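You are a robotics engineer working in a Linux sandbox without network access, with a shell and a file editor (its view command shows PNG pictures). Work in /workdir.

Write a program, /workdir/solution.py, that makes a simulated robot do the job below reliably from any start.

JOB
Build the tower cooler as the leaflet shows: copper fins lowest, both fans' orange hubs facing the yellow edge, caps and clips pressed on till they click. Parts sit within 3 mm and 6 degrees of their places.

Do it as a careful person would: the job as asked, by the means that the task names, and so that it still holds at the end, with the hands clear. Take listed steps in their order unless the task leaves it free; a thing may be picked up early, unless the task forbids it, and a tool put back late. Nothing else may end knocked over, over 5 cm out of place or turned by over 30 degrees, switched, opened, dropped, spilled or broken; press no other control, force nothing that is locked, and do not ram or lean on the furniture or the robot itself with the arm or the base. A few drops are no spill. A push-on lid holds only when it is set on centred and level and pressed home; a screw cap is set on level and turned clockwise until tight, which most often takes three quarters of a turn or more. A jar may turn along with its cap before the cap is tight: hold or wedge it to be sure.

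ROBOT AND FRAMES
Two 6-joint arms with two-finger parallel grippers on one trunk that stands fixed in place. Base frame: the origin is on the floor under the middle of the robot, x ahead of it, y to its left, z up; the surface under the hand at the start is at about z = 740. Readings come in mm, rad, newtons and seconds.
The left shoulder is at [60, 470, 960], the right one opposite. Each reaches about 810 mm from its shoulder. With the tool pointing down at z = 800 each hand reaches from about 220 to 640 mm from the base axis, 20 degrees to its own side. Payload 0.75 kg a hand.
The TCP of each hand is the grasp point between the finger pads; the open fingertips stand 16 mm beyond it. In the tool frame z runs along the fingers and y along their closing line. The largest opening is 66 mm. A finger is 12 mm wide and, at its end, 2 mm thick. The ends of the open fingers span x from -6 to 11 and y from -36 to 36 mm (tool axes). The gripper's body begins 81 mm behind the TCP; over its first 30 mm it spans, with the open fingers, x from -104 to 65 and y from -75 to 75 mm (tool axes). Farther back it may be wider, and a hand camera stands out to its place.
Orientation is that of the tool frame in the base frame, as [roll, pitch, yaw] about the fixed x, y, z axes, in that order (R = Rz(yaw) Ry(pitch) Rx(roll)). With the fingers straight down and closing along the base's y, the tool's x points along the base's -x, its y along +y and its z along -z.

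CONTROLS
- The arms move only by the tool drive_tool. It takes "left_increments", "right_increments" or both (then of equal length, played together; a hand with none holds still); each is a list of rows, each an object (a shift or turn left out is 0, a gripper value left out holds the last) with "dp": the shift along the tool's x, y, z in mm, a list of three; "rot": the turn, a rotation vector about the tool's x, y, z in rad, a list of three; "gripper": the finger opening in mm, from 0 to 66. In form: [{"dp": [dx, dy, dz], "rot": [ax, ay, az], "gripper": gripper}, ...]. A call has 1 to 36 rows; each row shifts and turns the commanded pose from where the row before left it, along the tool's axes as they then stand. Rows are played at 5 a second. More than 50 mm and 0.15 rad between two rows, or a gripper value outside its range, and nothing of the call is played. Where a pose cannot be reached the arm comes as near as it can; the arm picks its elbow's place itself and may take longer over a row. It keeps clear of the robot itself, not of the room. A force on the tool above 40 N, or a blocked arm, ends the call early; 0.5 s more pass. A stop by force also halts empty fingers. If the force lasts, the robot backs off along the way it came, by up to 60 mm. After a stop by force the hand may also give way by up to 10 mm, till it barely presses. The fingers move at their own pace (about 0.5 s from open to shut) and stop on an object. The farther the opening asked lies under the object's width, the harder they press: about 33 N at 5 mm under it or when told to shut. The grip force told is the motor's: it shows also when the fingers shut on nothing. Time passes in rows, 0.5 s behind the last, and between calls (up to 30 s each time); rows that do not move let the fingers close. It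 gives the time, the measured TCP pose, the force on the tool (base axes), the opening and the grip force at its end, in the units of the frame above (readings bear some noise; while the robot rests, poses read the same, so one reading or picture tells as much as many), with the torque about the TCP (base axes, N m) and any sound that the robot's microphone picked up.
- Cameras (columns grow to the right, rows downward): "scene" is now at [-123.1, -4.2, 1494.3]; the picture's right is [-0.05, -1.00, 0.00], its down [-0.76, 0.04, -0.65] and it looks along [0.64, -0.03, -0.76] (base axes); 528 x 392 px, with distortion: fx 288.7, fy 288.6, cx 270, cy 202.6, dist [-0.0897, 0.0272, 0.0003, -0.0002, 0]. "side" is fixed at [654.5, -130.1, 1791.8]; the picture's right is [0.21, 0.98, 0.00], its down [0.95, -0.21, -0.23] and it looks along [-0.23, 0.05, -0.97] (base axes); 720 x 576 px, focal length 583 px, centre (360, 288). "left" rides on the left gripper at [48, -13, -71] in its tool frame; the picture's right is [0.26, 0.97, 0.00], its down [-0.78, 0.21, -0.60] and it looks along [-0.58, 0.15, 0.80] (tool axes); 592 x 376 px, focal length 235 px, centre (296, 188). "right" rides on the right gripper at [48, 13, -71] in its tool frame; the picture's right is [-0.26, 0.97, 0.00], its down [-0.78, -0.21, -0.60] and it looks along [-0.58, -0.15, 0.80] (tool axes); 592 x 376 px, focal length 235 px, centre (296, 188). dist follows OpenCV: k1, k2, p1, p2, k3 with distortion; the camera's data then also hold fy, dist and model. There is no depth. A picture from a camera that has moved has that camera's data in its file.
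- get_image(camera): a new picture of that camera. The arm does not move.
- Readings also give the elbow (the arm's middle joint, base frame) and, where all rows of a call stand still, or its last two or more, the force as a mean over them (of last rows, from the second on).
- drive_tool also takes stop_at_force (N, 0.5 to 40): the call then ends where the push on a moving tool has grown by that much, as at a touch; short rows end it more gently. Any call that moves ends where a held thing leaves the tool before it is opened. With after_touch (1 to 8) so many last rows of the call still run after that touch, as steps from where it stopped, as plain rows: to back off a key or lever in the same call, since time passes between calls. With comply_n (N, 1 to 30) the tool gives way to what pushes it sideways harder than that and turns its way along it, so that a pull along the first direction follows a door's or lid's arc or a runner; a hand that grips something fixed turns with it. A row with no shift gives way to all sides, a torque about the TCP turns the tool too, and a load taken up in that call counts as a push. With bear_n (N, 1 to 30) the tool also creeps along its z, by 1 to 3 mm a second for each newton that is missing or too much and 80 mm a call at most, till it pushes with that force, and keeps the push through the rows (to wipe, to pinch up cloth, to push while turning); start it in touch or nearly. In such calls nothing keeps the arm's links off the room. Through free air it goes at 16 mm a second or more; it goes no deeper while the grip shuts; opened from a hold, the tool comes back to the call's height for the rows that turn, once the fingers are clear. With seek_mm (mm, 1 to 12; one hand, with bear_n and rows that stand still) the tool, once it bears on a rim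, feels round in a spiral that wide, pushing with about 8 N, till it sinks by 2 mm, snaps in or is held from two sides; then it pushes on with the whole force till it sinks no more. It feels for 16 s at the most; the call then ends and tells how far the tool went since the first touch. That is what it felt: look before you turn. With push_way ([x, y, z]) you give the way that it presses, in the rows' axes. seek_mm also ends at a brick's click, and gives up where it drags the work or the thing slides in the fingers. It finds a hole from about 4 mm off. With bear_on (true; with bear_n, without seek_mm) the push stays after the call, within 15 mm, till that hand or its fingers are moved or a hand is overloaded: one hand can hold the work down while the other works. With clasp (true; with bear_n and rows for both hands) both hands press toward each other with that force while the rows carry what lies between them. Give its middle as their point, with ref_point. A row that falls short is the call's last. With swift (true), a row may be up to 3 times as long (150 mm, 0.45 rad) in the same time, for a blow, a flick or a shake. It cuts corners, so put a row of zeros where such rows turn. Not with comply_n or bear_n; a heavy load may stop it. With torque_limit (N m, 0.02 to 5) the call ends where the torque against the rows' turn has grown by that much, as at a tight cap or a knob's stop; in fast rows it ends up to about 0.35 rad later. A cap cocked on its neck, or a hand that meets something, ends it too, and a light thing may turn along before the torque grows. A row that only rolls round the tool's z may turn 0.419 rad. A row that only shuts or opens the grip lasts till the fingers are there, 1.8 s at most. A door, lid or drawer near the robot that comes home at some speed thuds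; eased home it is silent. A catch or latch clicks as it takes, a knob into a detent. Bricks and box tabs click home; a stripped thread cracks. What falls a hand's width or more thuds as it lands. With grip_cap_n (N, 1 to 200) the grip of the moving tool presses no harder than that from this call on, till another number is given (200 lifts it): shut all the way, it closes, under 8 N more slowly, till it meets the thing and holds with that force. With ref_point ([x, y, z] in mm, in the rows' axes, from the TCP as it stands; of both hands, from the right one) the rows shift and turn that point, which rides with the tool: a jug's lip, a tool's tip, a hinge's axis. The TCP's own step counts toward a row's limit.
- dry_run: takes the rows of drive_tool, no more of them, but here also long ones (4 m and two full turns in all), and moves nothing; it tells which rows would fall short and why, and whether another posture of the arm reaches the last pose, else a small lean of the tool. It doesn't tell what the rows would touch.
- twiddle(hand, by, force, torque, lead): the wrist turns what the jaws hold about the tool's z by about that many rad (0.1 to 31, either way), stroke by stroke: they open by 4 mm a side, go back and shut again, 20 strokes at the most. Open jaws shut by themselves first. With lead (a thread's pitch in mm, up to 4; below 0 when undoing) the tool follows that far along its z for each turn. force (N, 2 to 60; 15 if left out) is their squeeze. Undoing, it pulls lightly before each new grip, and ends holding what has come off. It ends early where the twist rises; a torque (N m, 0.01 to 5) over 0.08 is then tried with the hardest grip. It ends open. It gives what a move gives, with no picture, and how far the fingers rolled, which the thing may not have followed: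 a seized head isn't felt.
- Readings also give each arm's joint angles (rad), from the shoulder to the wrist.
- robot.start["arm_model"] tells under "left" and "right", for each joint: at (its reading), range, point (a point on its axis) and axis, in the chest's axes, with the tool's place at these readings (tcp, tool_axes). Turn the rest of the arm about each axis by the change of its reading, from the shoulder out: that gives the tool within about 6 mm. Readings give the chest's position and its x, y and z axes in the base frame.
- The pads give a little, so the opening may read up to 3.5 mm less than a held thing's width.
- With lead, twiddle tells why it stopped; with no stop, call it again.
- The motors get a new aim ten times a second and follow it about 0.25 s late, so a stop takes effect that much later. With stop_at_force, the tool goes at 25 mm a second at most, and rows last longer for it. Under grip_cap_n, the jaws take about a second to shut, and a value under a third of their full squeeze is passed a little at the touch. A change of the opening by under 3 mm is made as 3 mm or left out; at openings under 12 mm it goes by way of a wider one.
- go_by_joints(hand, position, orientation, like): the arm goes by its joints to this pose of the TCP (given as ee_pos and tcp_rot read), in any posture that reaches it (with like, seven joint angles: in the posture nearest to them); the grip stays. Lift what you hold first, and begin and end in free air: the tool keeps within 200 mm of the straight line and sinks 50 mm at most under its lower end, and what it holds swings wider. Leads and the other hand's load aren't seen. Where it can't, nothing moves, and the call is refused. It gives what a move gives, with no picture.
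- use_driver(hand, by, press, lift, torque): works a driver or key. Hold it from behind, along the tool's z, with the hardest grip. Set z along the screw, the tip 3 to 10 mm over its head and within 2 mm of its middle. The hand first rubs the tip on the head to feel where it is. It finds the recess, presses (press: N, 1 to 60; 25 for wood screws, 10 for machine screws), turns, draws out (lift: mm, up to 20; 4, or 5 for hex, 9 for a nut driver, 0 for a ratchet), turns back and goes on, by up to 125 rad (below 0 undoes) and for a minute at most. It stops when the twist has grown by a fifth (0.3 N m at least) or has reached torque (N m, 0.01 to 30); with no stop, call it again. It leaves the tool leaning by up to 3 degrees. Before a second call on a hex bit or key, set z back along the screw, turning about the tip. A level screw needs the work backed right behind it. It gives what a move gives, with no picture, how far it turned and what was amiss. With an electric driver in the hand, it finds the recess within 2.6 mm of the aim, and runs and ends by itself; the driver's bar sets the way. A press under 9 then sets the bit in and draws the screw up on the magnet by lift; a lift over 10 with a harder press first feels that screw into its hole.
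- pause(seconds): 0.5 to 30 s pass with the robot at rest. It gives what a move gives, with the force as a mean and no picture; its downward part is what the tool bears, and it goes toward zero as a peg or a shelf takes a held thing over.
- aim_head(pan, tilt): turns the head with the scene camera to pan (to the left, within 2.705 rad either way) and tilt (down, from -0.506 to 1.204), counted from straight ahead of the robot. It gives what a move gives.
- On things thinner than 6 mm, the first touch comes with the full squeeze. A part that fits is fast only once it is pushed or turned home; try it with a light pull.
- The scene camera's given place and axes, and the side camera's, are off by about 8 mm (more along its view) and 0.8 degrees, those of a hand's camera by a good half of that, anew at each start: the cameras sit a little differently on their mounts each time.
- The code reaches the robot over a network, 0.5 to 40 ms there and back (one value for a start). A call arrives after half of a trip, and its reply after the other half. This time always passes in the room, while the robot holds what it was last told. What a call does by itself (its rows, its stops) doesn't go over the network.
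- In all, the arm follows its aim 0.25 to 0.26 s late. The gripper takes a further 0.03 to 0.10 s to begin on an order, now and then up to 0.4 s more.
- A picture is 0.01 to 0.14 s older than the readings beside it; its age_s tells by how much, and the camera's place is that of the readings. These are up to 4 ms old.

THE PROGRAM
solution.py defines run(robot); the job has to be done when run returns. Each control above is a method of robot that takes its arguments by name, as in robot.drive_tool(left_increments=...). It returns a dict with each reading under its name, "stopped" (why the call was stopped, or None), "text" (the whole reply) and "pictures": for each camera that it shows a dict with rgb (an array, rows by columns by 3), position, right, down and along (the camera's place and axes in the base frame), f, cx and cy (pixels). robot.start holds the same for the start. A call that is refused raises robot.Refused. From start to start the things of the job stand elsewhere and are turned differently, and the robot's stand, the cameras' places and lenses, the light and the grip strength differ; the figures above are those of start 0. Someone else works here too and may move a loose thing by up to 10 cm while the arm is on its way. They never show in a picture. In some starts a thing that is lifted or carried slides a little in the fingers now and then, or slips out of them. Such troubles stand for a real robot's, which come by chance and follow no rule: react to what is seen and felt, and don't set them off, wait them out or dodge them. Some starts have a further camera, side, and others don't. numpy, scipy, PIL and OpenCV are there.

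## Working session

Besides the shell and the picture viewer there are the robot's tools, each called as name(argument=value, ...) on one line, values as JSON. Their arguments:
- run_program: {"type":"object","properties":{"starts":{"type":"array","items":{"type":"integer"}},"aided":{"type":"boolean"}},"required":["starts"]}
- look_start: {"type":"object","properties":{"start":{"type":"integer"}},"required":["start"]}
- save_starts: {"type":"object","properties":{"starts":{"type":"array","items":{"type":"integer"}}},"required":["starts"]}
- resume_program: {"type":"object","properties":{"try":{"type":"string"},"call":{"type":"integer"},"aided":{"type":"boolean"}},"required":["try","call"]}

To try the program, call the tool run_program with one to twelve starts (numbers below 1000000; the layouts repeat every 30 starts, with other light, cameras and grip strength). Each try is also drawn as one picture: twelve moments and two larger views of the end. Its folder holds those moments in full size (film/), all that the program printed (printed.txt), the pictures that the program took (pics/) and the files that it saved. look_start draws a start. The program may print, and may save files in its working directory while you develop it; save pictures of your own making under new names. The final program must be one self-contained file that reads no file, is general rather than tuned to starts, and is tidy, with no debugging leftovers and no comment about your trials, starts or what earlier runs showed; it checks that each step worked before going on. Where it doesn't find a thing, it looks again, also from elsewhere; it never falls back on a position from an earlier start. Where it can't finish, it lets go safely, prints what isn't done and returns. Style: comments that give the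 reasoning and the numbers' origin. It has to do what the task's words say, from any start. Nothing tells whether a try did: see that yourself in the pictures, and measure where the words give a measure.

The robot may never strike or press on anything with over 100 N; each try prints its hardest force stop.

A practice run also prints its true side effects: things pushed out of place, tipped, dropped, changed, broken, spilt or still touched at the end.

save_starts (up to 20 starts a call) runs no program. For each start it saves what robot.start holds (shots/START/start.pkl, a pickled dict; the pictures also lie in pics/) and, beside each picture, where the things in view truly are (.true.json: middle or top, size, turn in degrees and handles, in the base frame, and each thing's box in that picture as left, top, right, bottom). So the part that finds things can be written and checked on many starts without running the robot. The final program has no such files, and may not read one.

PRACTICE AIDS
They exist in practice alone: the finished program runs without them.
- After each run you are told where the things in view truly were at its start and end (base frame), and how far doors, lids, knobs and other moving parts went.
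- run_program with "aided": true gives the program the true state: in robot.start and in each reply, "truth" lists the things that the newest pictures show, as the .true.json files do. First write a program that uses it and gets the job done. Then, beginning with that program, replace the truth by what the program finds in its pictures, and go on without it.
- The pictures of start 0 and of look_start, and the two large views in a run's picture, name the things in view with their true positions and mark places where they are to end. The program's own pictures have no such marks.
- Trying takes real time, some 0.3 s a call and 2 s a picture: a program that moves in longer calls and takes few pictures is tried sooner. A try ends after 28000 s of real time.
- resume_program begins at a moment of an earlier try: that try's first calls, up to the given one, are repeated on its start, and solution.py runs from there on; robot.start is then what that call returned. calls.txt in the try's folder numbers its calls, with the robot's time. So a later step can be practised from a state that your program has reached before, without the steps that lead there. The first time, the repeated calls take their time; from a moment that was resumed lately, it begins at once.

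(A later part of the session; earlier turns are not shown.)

```bash
cd /workdir
cat src/g_world.py src/i_plan.py
```

```text
# ======================================================================================
# The bench: where the parts lie.  The same sightings teach the arms' errors, because a part
# that lies still has to appear in one place, level, from every posture of both arms.
# ======================================================================================
COUNTS = {"core": 1, "cradle": 1, "cover": 1, "copper": 2, "aluminium": 4, "fan": 2, "clip": 2, "cap": 4}
ERROR_SPREAD = np.array([0.012, 0.012, 0.012, 0.035, 0.03, 0.07, 6, 3, 4, 1, 1, 1, 0.005, 0.005, 0.005])
READING_SPREAD = np.array([0.4, 0.4, 0.4, 0.004, 0.004, 0.004])     # what these errors leave unexplained
HALF_TURN = turn(z=np.pi)


class Sighting:
    def __init__(self, picture, kind, fit):
        self.arm, self.q, self.kind, self.share = picture.arm, picture.q, kind, fit.share
        self.seen = inv(picture.camera) @ fit.pose
        self.hub = hub_vote(picture, fit.pose) if kind == "fan" else 0.0
        # Blur makes a part look a little larger or smaller, so its distance is less sure than the fit says.
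        along = np.r_[carry(inv(fit.pose), picture.eye), 0, 0, 0] * 0.012
        self.variance = inv(fit.info + np.diag([1e-4] * 3 + [1.0] * 3)) + np.outer(along, along)

    @property
    def pose(self):
        return self.arm.pose_at(self.q) @ self.arm.mount @ self.seen

    def turn_like(self, pose):
        """All but the core look the same after half a turn, and a cap after any."""
        if self.kind == "cap":
            self.seen = self.seen @ turn(z=heading(pose) - heading(self.pose))
        elif self.kind != "core" and self.pose[:3, 0] @ pose[:3, 0] < 0:
            flip = np.array([-1, -1, 1, -1, -1, 1])
            self.seen, self.hub, self.variance = self.seen @ HALF_TURN, -self.hub, self.variance * np.outer(flip, flip)

    def linearise(self, pose):
        """The miss against this pose, and its change with each of the arm's errors."""
        frames = [shift(*self.arm.errors[6:9]) @ T for T in self.arm.chain(self.q + self.arm.errors[:6])]
        here = frames[-1] @ step(self.arm.errors[9:]) @ self.arm.mount @ self.seen
        axes = np.array([T[:3, k] for T, k in zip(frames, JOINT_AXES)] + list(frames[-1][:3, :3].T))
        pivots = np.array([T[:3, 3] for T in frames[:6] + frames[-1:] * 3])
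        turns = np.c_[np.cross(axes, here[:3, 3] - pivots), axes]
        shifts = np.c_[np.vstack([np.eye(3), axes[6:]]), np.zeros((6, 3))]
        twists = np.vstack([turns[:6], shifts, turns[6:]])
        return offset(pose, here), (twists.reshape(-1, 3) @ pose[:3, :3]).reshape(-1, 6).T


class Stay:
    """A part's time in one place, with the sightings of it there."""

    def __init__(self, kind, pose, sightings=()):
        self.kind, self.pose, self.sightings = kind, pose, list(sightings)
        self.rest = shift(z=TABLE + 3) if kind == "cap" else RESTS[kind][0]     # a pose with its height and tilt
        self.flat = kind not in ("cap", "clip")     # whether those are sure, as it lies on the mat or on its pegs
        self.failed = []                            # the hand's poses, in its frame, that did not take it

    def lay(self, pose, flat, rest=None):
        self.pose, self.rest, self.flat, self.failed = pose, pose if rest is None else rest, flat, []

    def resting(self):
        """The pose, put back to the known height and tilt; one picture tells those too poorly."""
        pose = self.pose @ turn(*np.cross(self.rest[2, :3], self.pose[2, :3]))
        return shift(z=self.rest[2, 3] - pose[2, 3]) @ pose

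    @property
    def evidence(self):
        return sum(s.share - 0.55 for s in self.sightings)

    @property
    def hub(self):
        return sum(s.hub for s in self.sightings)

    @property
    def doubtful(self):
        """It takes two or three sightings to be sure of a part, and a sight of a fan's face."""
        return self.evidence < 0.6 or (self.kind == "fan" and abs(self.hub) < 0.3)

    def settle(self):
        """Round the pose off to the way that the part must be lying."""
        if self.hub < 0:
            self.pose = self.pose @ HALF_TURN
        above = self.pose[2, 3] - TABLE
        if self.kind == "cap" and above < 12.5:       # on the mat, or on something 8 mm thick
            self.pose = level(self.pose, TABLE + 8 * (above > 3.8))
        elif self.kind != "cap" and not self.flat:
            rests = [on_mat(self.kind, tilt_of(self.pose))] + [self.rest] * (self.kind in ("copper", "aluminium"))
            rests = [rest for rest in rests if (np.abs(self.pose[2] - rest[2]) < (0.05, 0.04, 0.12, 3.5)).all()]
            self.lay(self.pose, bool(rests), *rests)
            self.pose = self.resting()

    def rest_error(self):
        """How far the pose is from lying as expected, in deviations, and the derivative."""
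        up = self.pose[2, :3]
        tilt = 0.003 if self.flat or self.kind == "cap" else 0.07 if self.kind == "clip" else 0.3
        spread = np.array([tilt, tilt, tilt, 1.0 if self.flat else 10.0])
        J = np.zeros((4, 6))
        J[:3, 3:], J[3, :3] = np.cross(np.eye(3), up), up
        return (self.pose[2] - self.rest[2]) / spread, J / spread[:, None]


def adjust(arms, stays, rounds=4):
    """Least squares over the stays' poses and the errors of both arms or none; outliers fade out."""
    size = 15 * len(arms) + 6 * len(stays)
    for _ in range(rounds):
        H, g = np.zeros((size, size)), np.zeros(size)
        for k, arm in enumerate(arms):
            own = np.arange(15 * k, 15 * k + 15)
            H[own, own] += ERROR_SPREAD ** -2
            g[own] += arm.errors / ERROR_SPREAD ** 2
        for k, stay in enumerate(stays):
            own = 15 * len(arms) + np.arange(6 * k, 6 * k + 6)
            miss, J = stay.rest_error()
            H[np.ix_(own, own)] += J.T @ J + 1e-6 * np.eye(6)
            g[own] += J.T @ miss
            for s in stay.sightings:
                s.turn_like(stay.pose)
                miss, J = s.linearise(stay.pose)
                W = inv(s.variance + J[:, 9:] * READING_SPREAD ** 2 @ J[:, 9:].T)
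                W /= 1 + miss @ W @ miss / 10
                J, both = (np.c_[J, -np.eye(6)], np.r_[15 * arms.index(s.arm) + np.arange(15), own]) if arms else (-np.eye(6), own)
                H[np.ix_(both, both)] += J.T @ W @ J
                g[both] += J.T @ W @ miss
        change = -np.linalg.solve(H, g)
        for k, arm in enumerate(arms):
            arm.errors = arm.errors + change[15 * k:15 * k + 15]
        for stay, d in zip(stays, change[15 * len(arms):].reshape(-1, 6)):
            stay.pose = stay.pose @ step(d)


def grouped(sightings, gate):
    """Sightings of one kind that agree within gate(kind) become one stay."""
    stays = []
    for s in sorted(sightings, key=lambda s: -s.share):
        pose = s.pose
        if s.kind != "clip":        # along the line of sight to the height at which it should be
            eye, height = (s.arm.pose_at(s.q) @ s.arm.mount)[:3, 3], Stay(s.kind, pose).rest[2, 3]
            pose = shift(*eye + (pose[:3, 3] - eye) * (height - eye[2]) / (pose[2, 3] - eye[2])) @ turn(z=heading(pose))
        period = 2 * np.pi if s.kind in ("core", "clip") else np.pi
        near = [(norm(stay.pose[:2, 3] - pose[:2, 3]), k) for k, stay in enumerate(stays) if stay.kind == s.kind
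                and (s.kind == "cap" or abs(wrap(heading(stay.pose, 1) - heading(pose, 1), period)) < 0.35)]
        if near and min(near)[0] < gate(s.kind):
            stays[min(near)[1]].sightings.append(s)
        else:
            stays.append(Stay(s.kind, pose, [s]))
    return stays


def reconciled(arms, sightings):
    """Before the arms are known, only the parts that exist once can be matched between pictures."""
    sure = [s for s in sightings if s.kind not in ("fan", "cap", "clip")]
    adjust(arms, grouped(sure, lambda kind: 90 if COUNTS[kind] == 1 else 0), 6)
    adjust(arms, grouped(sure, lambda kind: 25))
    stays = grouped(sightings, lambda kind: 11 if kind == "cap" else 15)
    adjust(arms, stays)
    return stays


# ======================================================================================
# Planning: which hand takes a part, and how.  An upright tool is best.  Swinging the tips
# outward (pitch) gains up to 150 mm of reach; a grip askew turns the part as the fingers shut.
# ======================================================================================
TIP_HALF_WIDTH = 5.0
GENTLE = (0, 8, 15, 22, -10, -20)                       # degrees of pitch for putting a part on
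ANY_PITCH = GENTLE + (29, 35, 40, 45, 50, 55, -30, -40)
STEEP = (45, 40, -40)                                   # the most that keeps the hand's body off the mat
Way = collections.namedtuple("Way", "cost part arm grip goal blockers")


class Hold:
    """A place to pinch a part: a frame with the fingertips at its origin, the closing line along
    y and the hand along z.  Only a `true` hold is good enough for putting the part on."""

    def __init__(self, frame, width, cost=0.0, skews=(0,), true=False, spare=14.0, beyond=0.0, circular=False):
        self.frame, self.width, self.cost, self.skews, self.true = frame, width, cost, skews, true
        self.spare = spare          # how much wider the fingers open
        self.beyond = beyond        # how far pitched tips pass the place
        self.circular = circular    # whether every skew is as good as none


OVER_BAR = Hold(shift(z=17.5) @ turn(z=90 * DEG), 10, true=True)      # a clip from above


def holds(part):
    askew, lying = (0, 12, -12, 24, -24, 34, -34), turn(y=-90 * DEG)
    if part.kind == "core":     # low down, or a pull would tip it: the copper block, a tab, a pair of rods or one rod
        found = [Hold(shift(x, 0, z), 39, abs(x) / 3, spare=16) for x, z in ((0, 23), (12, 22), (-12, 22), (22, 21), (-22, 21), (30, 21), (-30, 21))]
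        found += [Hold(shift(x, 0, 17.5), 23.6, 20, spare=16) for x in (-53, 53)]
        found += [Hold(shift(0, y, 36) @ turn(z=90 * DEG), 40, 20, spare=10, beyond=5) for y in (-12, 12)]
        return found + [Hold(shift(x, y, 34) @ turn(z=np.arctan2(y, x) + a * DEG), 6, 25, spare=9, beyond=5)
                        for x, y in PIPES + POSTS for a in (-70, -50, -25, 0, 25, 50, 70)]
    if part.kind == "fan":
        return [Hold(shift(x, 0, 72), 25, abs(x), askew + (46, -46), x == 0, 20) for x in (0, 15, -15, 28, -28)]
    if part.kind == "cap":
        return [{0: Hold(shift(z=4), 12, 0, range(-90, 90, 15), True, circular=True),
                 90: Hold(shift(4.8, 0, 6) @ lying, 12, beyond=1.5),
                 180: Hold(shift(z=8.3) @ turn(y=np.pi), 12, 0, range(0, 360, 20), circular=True)}[tilt_of(part.pose)]]
    if part.kind == "clip":
        if tilt_of(part.pose) == 0:
            return [OVER_BAR]
        across = lying @ turn(z=90 * DEG)       # the bar beside the socket, the bar with the socket, or the socket
        return ([Hold(shift(3, y, 19.35) @ across, 9.3, 5 + abs(abs(y) - 33), askew + (46, -46), True) for y in (-33, 33, -27, 27, -39, 39)]
                + [Hold(shift(3, 0, 12) @ across, 24, 0, askew[:3]), Hold(shift(3, 0, 6) @ lying, 12, 25, askew[:5]),
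                   Hold(shift(2, 0, 2) @ lying, 12, 35, askew[:5])])
    floor = POCKET_FLOOR if part.kind == "cradle" else 0.0
    found = [Hold(shift(x, 0, floor + 2), 44.1, abs(x), askew, abs(x) < 20) for x in (0, 12, -12, 27, -27)]
    if part.kind == "cradle":   # or one of its walls
        found += [Hold(shift(0, y, floor + 3), 3, 45, askew + (46, -46)) for y in (-49.5, 49.5)]
        found += [Hold(shift(x, y, floor + 3) @ turn(z=90 * DEG), 3.6, 55, askew[:3]) for x in (-42.3, 42.3) for y in (-35, 35)]
    return found


class Grip:
    """A hold with a turn of the hand.  `tool` is the hand's pose in the part's frame as the
    fingers shut, and `held` the part's pose in the tool frame afterwards."""

    def __init__(self, hold, flip, pitch=0.0, skew=0.0):
        self.hold, self.pitch, self.skew = hold, pitch, 0.0 if hold.circular else skew
        frame = hold.frame @ shift(hold.beyond * np.sign(pitch) * np.cos(flip), 0, TIP_HALF_WIDTH * abs(np.sin(pitch)))
        self.tool = frame @ pointing_down(flip + skew, pitch) @ shift(*-TIP)
        self.held = inv(frame @ pointing_down(flip, pitch) @ shift(*-TIP))
        self.opening = min(WIDEST, hold.width / np.cos(self.skew) + 2 * TIP_HALF_WIDTH * abs(np.tan(self.skew)) + hold.spare)


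def grips(part, pitches, true):
    """(cost, grip), cheapest first."""
    options = [(hold.cost + abs(pitch) * (1 + (pitch < 0) / 4) + 1.5 * abs(skew) * (not hold.circular), hold, flip, pitch, skew)
               for hold in holds(part) if hold.true or not true
               for skew in hold.skews if hold.circular or not true or abs(skew) <= 12
               for flip in (0, np.pi) for pitch in pitches]
    options.sort(key=lambda option: option[0])
    return ((cost, Grip(hold, flip, pitch * DEG, skew * DEG)) for cost, hold, flip, pitch, skew in options)


def posture_cost(arm, T):
    """A stretched arm or a wrist near its stops leaves little room for corrections."""
    q = arm.joints_for(T)
    return max(0.0, arm.stretch(T) - REACH + 25) / 3 + 2 * abs(q[5]) + 10 * max(0.0, abs(q[5]) - 2.3) + 3 * abs(q[3])


def can_work(arm, T, rise):
    """Whether the hand gets to a pose and straight up from it."""
    return arm.reaches(T, 6) and arm.reaches(shift(z=rise) @ T, 4) and abs(arm.joints_for(T)[5] - arm.joints_for(shift(z=rise) @ T)[5]) < 1


def ground_points(kind, pose):
    """Points about 12 mm apart under a part that lies square to the axes."""
    corners = corners_of(kind, pose)
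    return lattice(*(np.linspace(a, b, int((b - a) / 12) + 2) for a, b in zip(corners.min(0)[:2], corners.max(0)[:2])), 0)


def half_size(kind, pose):
    """A level frame on the mat under a part's middle, and the part's half length and half width in it."""
    corners = corners_of(kind, pose)
    frame = shift(*(corners.min(0) + corners.max(0))[:2] / 2, TABLE + 2) @ turn(z=heading(pose, 1))
    return frame, np.abs(carry(inv(frame), corners)).max(0) * (1, 1, 0)


def pushed(kind, pose, point, stroke):
    """Where a part ends if a point of it is pushed along.  The friction under it is taken to act
    on a ring at the mean distance of its underside from its middle."""
    frame, half = half_size(kind, pose)
    centre, spread, move = frame[:3, 3], half @ half / 3.5, np.eye(4)
    for _ in range(8):
        pivot = carry(move, centre)
        lever = np.cross(UP, carry(move, point) - pivot)
        spin = lever @ stroke / 8 / (spread + lever @ lever)
        move = shift(*pivot + stroke / 8 - spin * lever) @ turn(z=spin) @ shift(*-pivot) @ move
    return move @ pose


def lies_on(upper, lower):
    """Whether lifting one part would disturb another.  Between two that only touch, a small
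    or a higher one counts as the upper."""
    def rank(part):
        return part.kind in ("cap", "clip"), middle(part)[2]

    if "core" in (upper.kind, lower.kind) or norm(upper.pose[:3, 3] - lower.pose[:3, 3]) > 130 or rank(upper) <= rank(lower):
        return False
    points = carry(upper.pose, SHAPES[upper.kind].edges[:, :3])
    return any(SHAPES[lower.kind].depth(carry(inv(lower.pose), points - rise * UP)).max() > 0 for rise in (4, 10, 20))


class Planner(Bench):
    def in_the_way(self, T, opening, but=None, margin=2.0, under=()):
        """The parts that the hand would touch on coming down to pose T; None if it would touch the
        bench, or if its body would come low over things that are not known."""
        points, body = carry(T, hand_points(opening)), carry(T, HAND_BODY)
        unknown = ~self.mat[cells(body[body[:, 2] < TABLE + 26])]
        if points[:, 2].min() < TABLE - 1.5 or body[:, 2].min() < TABLE + 9 or unknown.sum() > 0.1 * len(unknown):
            return None
        touched = []
        for part in self.standing(but):
            near = points[(norm(points[:, :2] - part.pose[:2, 3], axis=1) < 95) & (points[:, 2] < CRUISE)]
            near = np.vstack([near + rise * UP for rise in (0, 5, 12)])
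            if len(near) and self.shape_of(part).depth(carry(inv(part.pose), near)).max() > (1.0 if part in under else -margin):
                touched.append(part)
        return touched

    def lying_on(self, part):
        return [p for p in self.loose if p is not part and lies_on(p, part)]

    def picks(self, arm, part, pitches=ANY_PITCH, true=False, limit=14):
        """The arm's cheapest ways to take a part: (cost, grip, parts to clear away first)."""
        found, shape = [], self.shape_of(part)
        if norm(part.pose[:2, 3] - arm.shoulder[:2]) > REACH + HAND:
            return found
        under = [p for p in self.loose if p is not part and lies_on(part, p)] + [self.core] * int(part.pose[2, 3] > TABLE + 20)
        for cost, grip in grips(part, pitches, true):
            T = part.pose @ grip.tool
            if (not can_work(arm, T, 25) or shape.depth(carry(grip.tool, hand_points(grip.opening))).max() > -1.0
                    or (part is self.core and not clears_rods(grip.tool, grip.opening))):
                continue
            blockers = self.in_the_way(T, grip.opening, part, under=under)
            if blockers is not None and not set(blockers) & {self.core, *under}:
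                failures = sum(norm(offset(tool, grip.tool) * (1, 1, 1, 20, 20, 20)) < 8 for tool in part.failed)
                found.append((cost + posture_cost(arm, T) + 80 * len(blockers) + 25 * failures, grip, blockers))
                if sum(not blockers for _, _, blockers in found) >= limit:
                    break
        return sorted(found, key=lambda pick: pick[0])

    def best_goal(self, arm, held, width, goals, rise, part=None, bound=np.inf):
        """Of the goals (cost, pose), cheapest first, the best for a part held this way: (cost, pose)."""
        best, tool = (bound, None), inv(held)
        for cost, goal in goals:
            T = goal @ tool
            if cost >= best[0]:
                break
            if T[2, 2] < -0.55 and can_work(arm, T, rise) and cost + posture_cost(arm, T) < best[0]:
                if self.in_the_way(T, width + 6, part, 0.3) == []:
                    best = cost + posture_cost(arm, T), goal
        return best

    def plan(self, part, goals, rise, pitches=ANY_PITCH, true=False):
        """The cheapest way to bring a part to one of the goals, or None."""
        best, way = np.inf, None
        for arm in self.arms:
            for cost, grip, blockers in self.picks(arm, part, pitches, true, 40 if true else 14):
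                more, goal = self.best_goal(arm, grip.held, grip.hold.width, goals, rise, part, best - cost)
                if goal is not None:
                    best, way = cost + more, Way(cost + more, part, arm, grip, goal, blockers)
        return way

    def best_push(self, arm, part):
        """The push that does most to bring a grip within reach, or None.  The fingertips' lower corner goes
        beside the part, or into one of its holes.  In place of a grip, this way has the hand's two poses."""
        def stretch(pose):
            return min(arm.stretch(pose @ tool) for tool in tools)

        tools = [Grip(hold, flip, 45 * DEG).tool for hold in holds(part) for flip in (0, np.pi)]
        frame, half = half_size(part.kind, part.pose)
        inward, room = unit((arm.shoulder - frame[:3, 3]) * (1, 1, 0)), self.room([part])
        contacts = [(carry(frame, (normal + along * np.cross(UP, normal)) * half), -frame[:3, :3] @ normal, back)
                    for normal in np.array([(1, 0, 0), (0, 1, 0), (-1, 0, 0), (0, -1, 0)]) for along in (-0.8, 0, 0.8) for back in (9, 15)]
        if part.kind not in ("fan", "clip", "cap"):
            deck = CRADLE_DECK if part.kind == "cradle" else PLATE
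            contacts += [(carry(part.pose, (x, y, deck - 3.5)), inward, 0) for x, y in PIPES + POSTS]
        best = Way(stretch(part.pose) - 4, *[None] * 5)
        for (point, way, back), stroke, pitch in itertools.product(contacts, (50, 30, 15), np.array((0, 29, 35, 40, 44, 48)) * DEG):
            pose = pushed(part.kind, part.pose, point, stroke * way)
            if stretch(pose) < best.cost and room[cells(corners_of(part.kind, pose))].min() > 3 and (back or pitch):
                T = pointing_down(np.arctan2(-inward[1], -inward[0]), pitch) @ shift(*-TIP - (TIP_HALF_WIDTH, 0, 0))
                start, end = shift(*point - back * way) @ T, shift(*point + stroke * way) @ T
                if can_work(arm, start, 25) and arm.reaches(end, 3):
                    near = self.in_the_way(start, 0, None if back else part), self.in_the_way(end, 0, part)
                    if None not in near and not {part, self.core} & {*near[0], *near[1]}:
                        way_there = Way(stretch(pose) + 5 * len(near[0] + near[1]), part, arm, (start, end), pose, near[0] + near[1])
                        best = min(best, way_there, key=lambda option: option.cost)
        return best if best.part and corners_of(part.kind, part.pose)[:, 2].min() < TABLE + 4 else None

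    # ---- room on the mat
    def room(self, but=(), reserved=NOWHERE):
        """For each cell, the distance to the nearest thing, if the parts in `but` were gone."""
        bare = self.mat.copy()
        for part in but:
            bare |= footprint(part.kind, part.pose, 12 if part.kind in ("fan", "core") else 8)
        for part in self.standing():
            if part not in but:
                bare &= ~footprint(part.kind, part.pose, 12 if part.kind in ("fan", "core") else 0)
        return CELL * cv2.distanceTransform((bare & ~reserved).astype(np.uint8), cv2.DIST_L2, 5)

    def spots(self, part, rest, reserved=NOWHERE):
        """All (cost, pose) at which a part can rest on bare mat; it is better with room around it, and near by."""
        outline, room, found = ground_points(part.kind, rest), self.room(reserved=reserved), []
        places = lattice(np.arange(270, 620, 10), np.arange(-450, 300, 10), 0)
        for yaw in np.arange(0, 360, 20) * DEG:
            spare, pose = room[cells(places[:, None] + carry(turn(z=yaw), outline))].min(1), turn(z=yaw) @ rest
            costs = 2 * np.maximum(22 - spare, 0) + norm(places[:, :2] - part.pose[:2, 3], axis=1) / 50
            found += [(cost, shift(*place) @ pose) for cost, place in zip(costs[spare >= 8], places[spare >= 8])]
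        return found

    def handy_spots(self, part, rest, reserved=NOWHERE, arm=None):
        """The best of those spots that an upright hand (the right one, if none is named) reaches easily."""
        shoulder = (arm or self.arms[1]).shoulder[:2]
        spots = [(cost + max(norm(pose[:2, 3] - shoulder) - 500, 0) / 3, pose) for cost, pose in self.spots(part, rest, reserved)]
        return sorted(spots, key=lambda spot: spot[0])[:900]

    def relay_spots(self, part, finals):
        """The best spots at which one of these (cost, arm, grip) can take a part."""
        spots = self.spots(part, on_mat(part.kind, tilt_of(part.pose)))
        poses = np.array([pose for _, pose in spots]).reshape(-1, 4, 4)
        first = self.nearest_arm(part.pose[:3, 3])
        base = np.maximum(norm(poses[:, :2, 3] - first.shoulder[:2], axis=1) - 540, 0) / 3 + [cost for cost, _ in spots]
        options, goals = [], {}
        for cost, arm, grip in finals:
            stretch = norm((poses @ grip.tool @ (0, 0, -HAND, 1))[:, :3] - arm.shoulder, axis=1)
            options += [(cost + base[k] + max(stretch[k] - REACH + 40, 0) / 2, k, arm, grip) for k in np.flatnonzero(stretch < REACH - 15)]
        for cost, k, arm, grip in sorted(options, key=lambda option: option[0])[:3000]:
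            T = poses[k] @ grip.tool
            if len(goals) < 300 and k not in goals and arm.reaches(T, 20) and self.in_the_way(T, grip.opening, part, 5) == []:
                goals[k] = cost + posture_cost(arm, T), poses[k]
        return sorted(goals.values(), key=lambda goal: goal[0])
```

```bash
cd /workdir && cp -r src src_v4 && cat src/a_geom.py | sed -n 1,83p; grep -n "def " src/b_shape.py; grep -n "parts_in\|caps_in\|RESTS\|PAINT\|proposals" src/*.py dev/*.py | cut -c1-140
```

```text
import collections
import contextlib
import copy
import functools
import itertools
import re

import cv2
import numpy as np
from scipy.spatial import cKDTree
from scipy.spatial.transform import Rotation

# ======================================================================================
# Geometry.  Lengths are in mm, angles in rad, and a pose is a 4 x 4 matrix.
# ======================================================================================
DEG = np.pi / 180
UP = np.array([0.0, 0.0, 1.0])
norm = np.linalg.norm
inv = np.linalg.inv


def unit(v):
    v = np.asarray(v, float)
    return v / np.maximum(norm(v, axis=-1, keepdims=True), 1e-12)


def wrap(a, period=2 * np.pi):
    return (a + period / 2) % period - period / 2


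def shift(x=0.0, y=0.0, z=0.0):
    T = np.eye(4)
    T[:3, 3] = x, y, z
    return T


def turn(x=0.0, y=0.0, z=0.0):
    """The pose turned by this rotation vector."""
    T = np.eye(4)
    T[:3, :3] = cv2.Rodrigues(np.array([x, y, z], float))[0]
    return T


def step(v):
    """The pose for a six-vector: a shift, then a rotation vector."""
    return shift(*v[:3]) @ turn(*v[3:])


def offset(A, B):
    """The six-vector that leads from pose A to pose B, in A's axes."""
    D = inv(A) @ B
    return np.r_[D[:3, 3], Rotation.from_matrix(D[:3, :3]).as_rotvec()]


def carry(T, points):
    return np.asarray(points, float) @ T[:3, :3].T + T[:3, 3]


def prior_in(axes, spread, point=(0, 0, 0)):
    """The information matrix for a pose that may shift and turn by these six deviations along other
    axes than its own, and about another point (both given in its own frame)."""
    M = np.block([[axes.T, axes.T @ np.cross(point, np.eye(3))], [np.zeros((3, 3)), axes.T]])
    return M.T @ np.diag(np.asarray(spread, float) ** -2) @ M


def lattice(xs, ys, zs):
    return np.stack(np.meshgrid(xs, ys, zs), -1).reshape(-1, 3).astype(float)


def heading(T, axis=0):
    return np.arctan2(T[1, axis], T[0, axis])


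def lean(T):
    """The angle between a pose's z axis and the vertical."""
    return np.arccos(np.clip(T[2, 2], -1, 1))


def level(T, z=None):
    """The same place and heading, standing upright (and at height z, if given)."""
    return shift(T[0, 3], T[1, 3], T[2, 3] if z is None else z) @ turn(z=heading(T))


4:def rectangle(x0, x1, y0, y1, radius=0.0):
13:def circle(x, y, radius, sides=20):
22:    def __init__(self, spacing=2.5):
27:    def line(self, a, b, n1, n2, crease=True, weight=1.0):
35:    def prism(self, outline, z0, z1, top=None, frame=np.eye(4), weights=(1.0, 1.0, 1.0)):
51:    def mark(self, outline, z, frame=np.eye(4), weight=1.0):
58:    def add(self, other, T=np.eye(4), weight=1.0):
70:    def hides(self, eye, points, margin=-0.15):
82:    def depth(self, points):
86:    def seen_from(self, eye):
src/f_sight.py:39:PAINT = {
src/f_sight.py:51:RESTS = {"copper": (shift(z=TABLE + 15), np.pi), "aluminium": (shift(z=TABLE + 15), np.pi),
src/f_sight.py:69:def proposals(picture, kind, rest, period, least):
src/f_sight.py:71:    patches, found = PAINT[kind], []
src/f_sight.py:96:def parts_in(picture, kinds=PROOF, tumbled=False):
src/f_sight.py:107:        for pose in proposals(picture, kind, *RESTS[kind], least_paint - 0.04):
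src/f_sight.py:112:            if fit.share > least_share and in_view > 0.55 and painted(picture, PAINT[kind], fit.pose).mean() > least_pain
src/f_sight.py:119:def caps_in(picture):
src/g_world.py:49:        self.rest = shift(z=TABLE + 3) if kind == "cap" else RESTS[kind][0]     # a pose with its height and tilt
src/h_bench.py:134:                sightings.extend(Sighting(picture, kind, fit) for kind, fit in parts_in(picture) + caps_in(picture))
src/h_bench.py:171:            fits = [fit for _, fit in caps_in(picture)]
src/h_bench.py:173:            fits = ([fit for _, fit in parts_in(picture, [kind]) if unknown(fit)]
src/h_bench.py:174:                    or [fit for _, fit in parts_in(picture, [kind], True) if unknown(fit)])
src/h_bench.py:224:              "" if part.kind == "cap" else painted(picture, PAINT[part.kind], fit.pose)[:, 0])
dev/d2.py:7:        for k,f in parts_in(p):
dev/d4.py:4:    S=[Sighting(p,k,f) for p in pics for k,f in parts_in(p)+caps_in(p)]; t1=time.time()
dev/m6.py:17:    for kind,f in parts_in(pics[m]):
```

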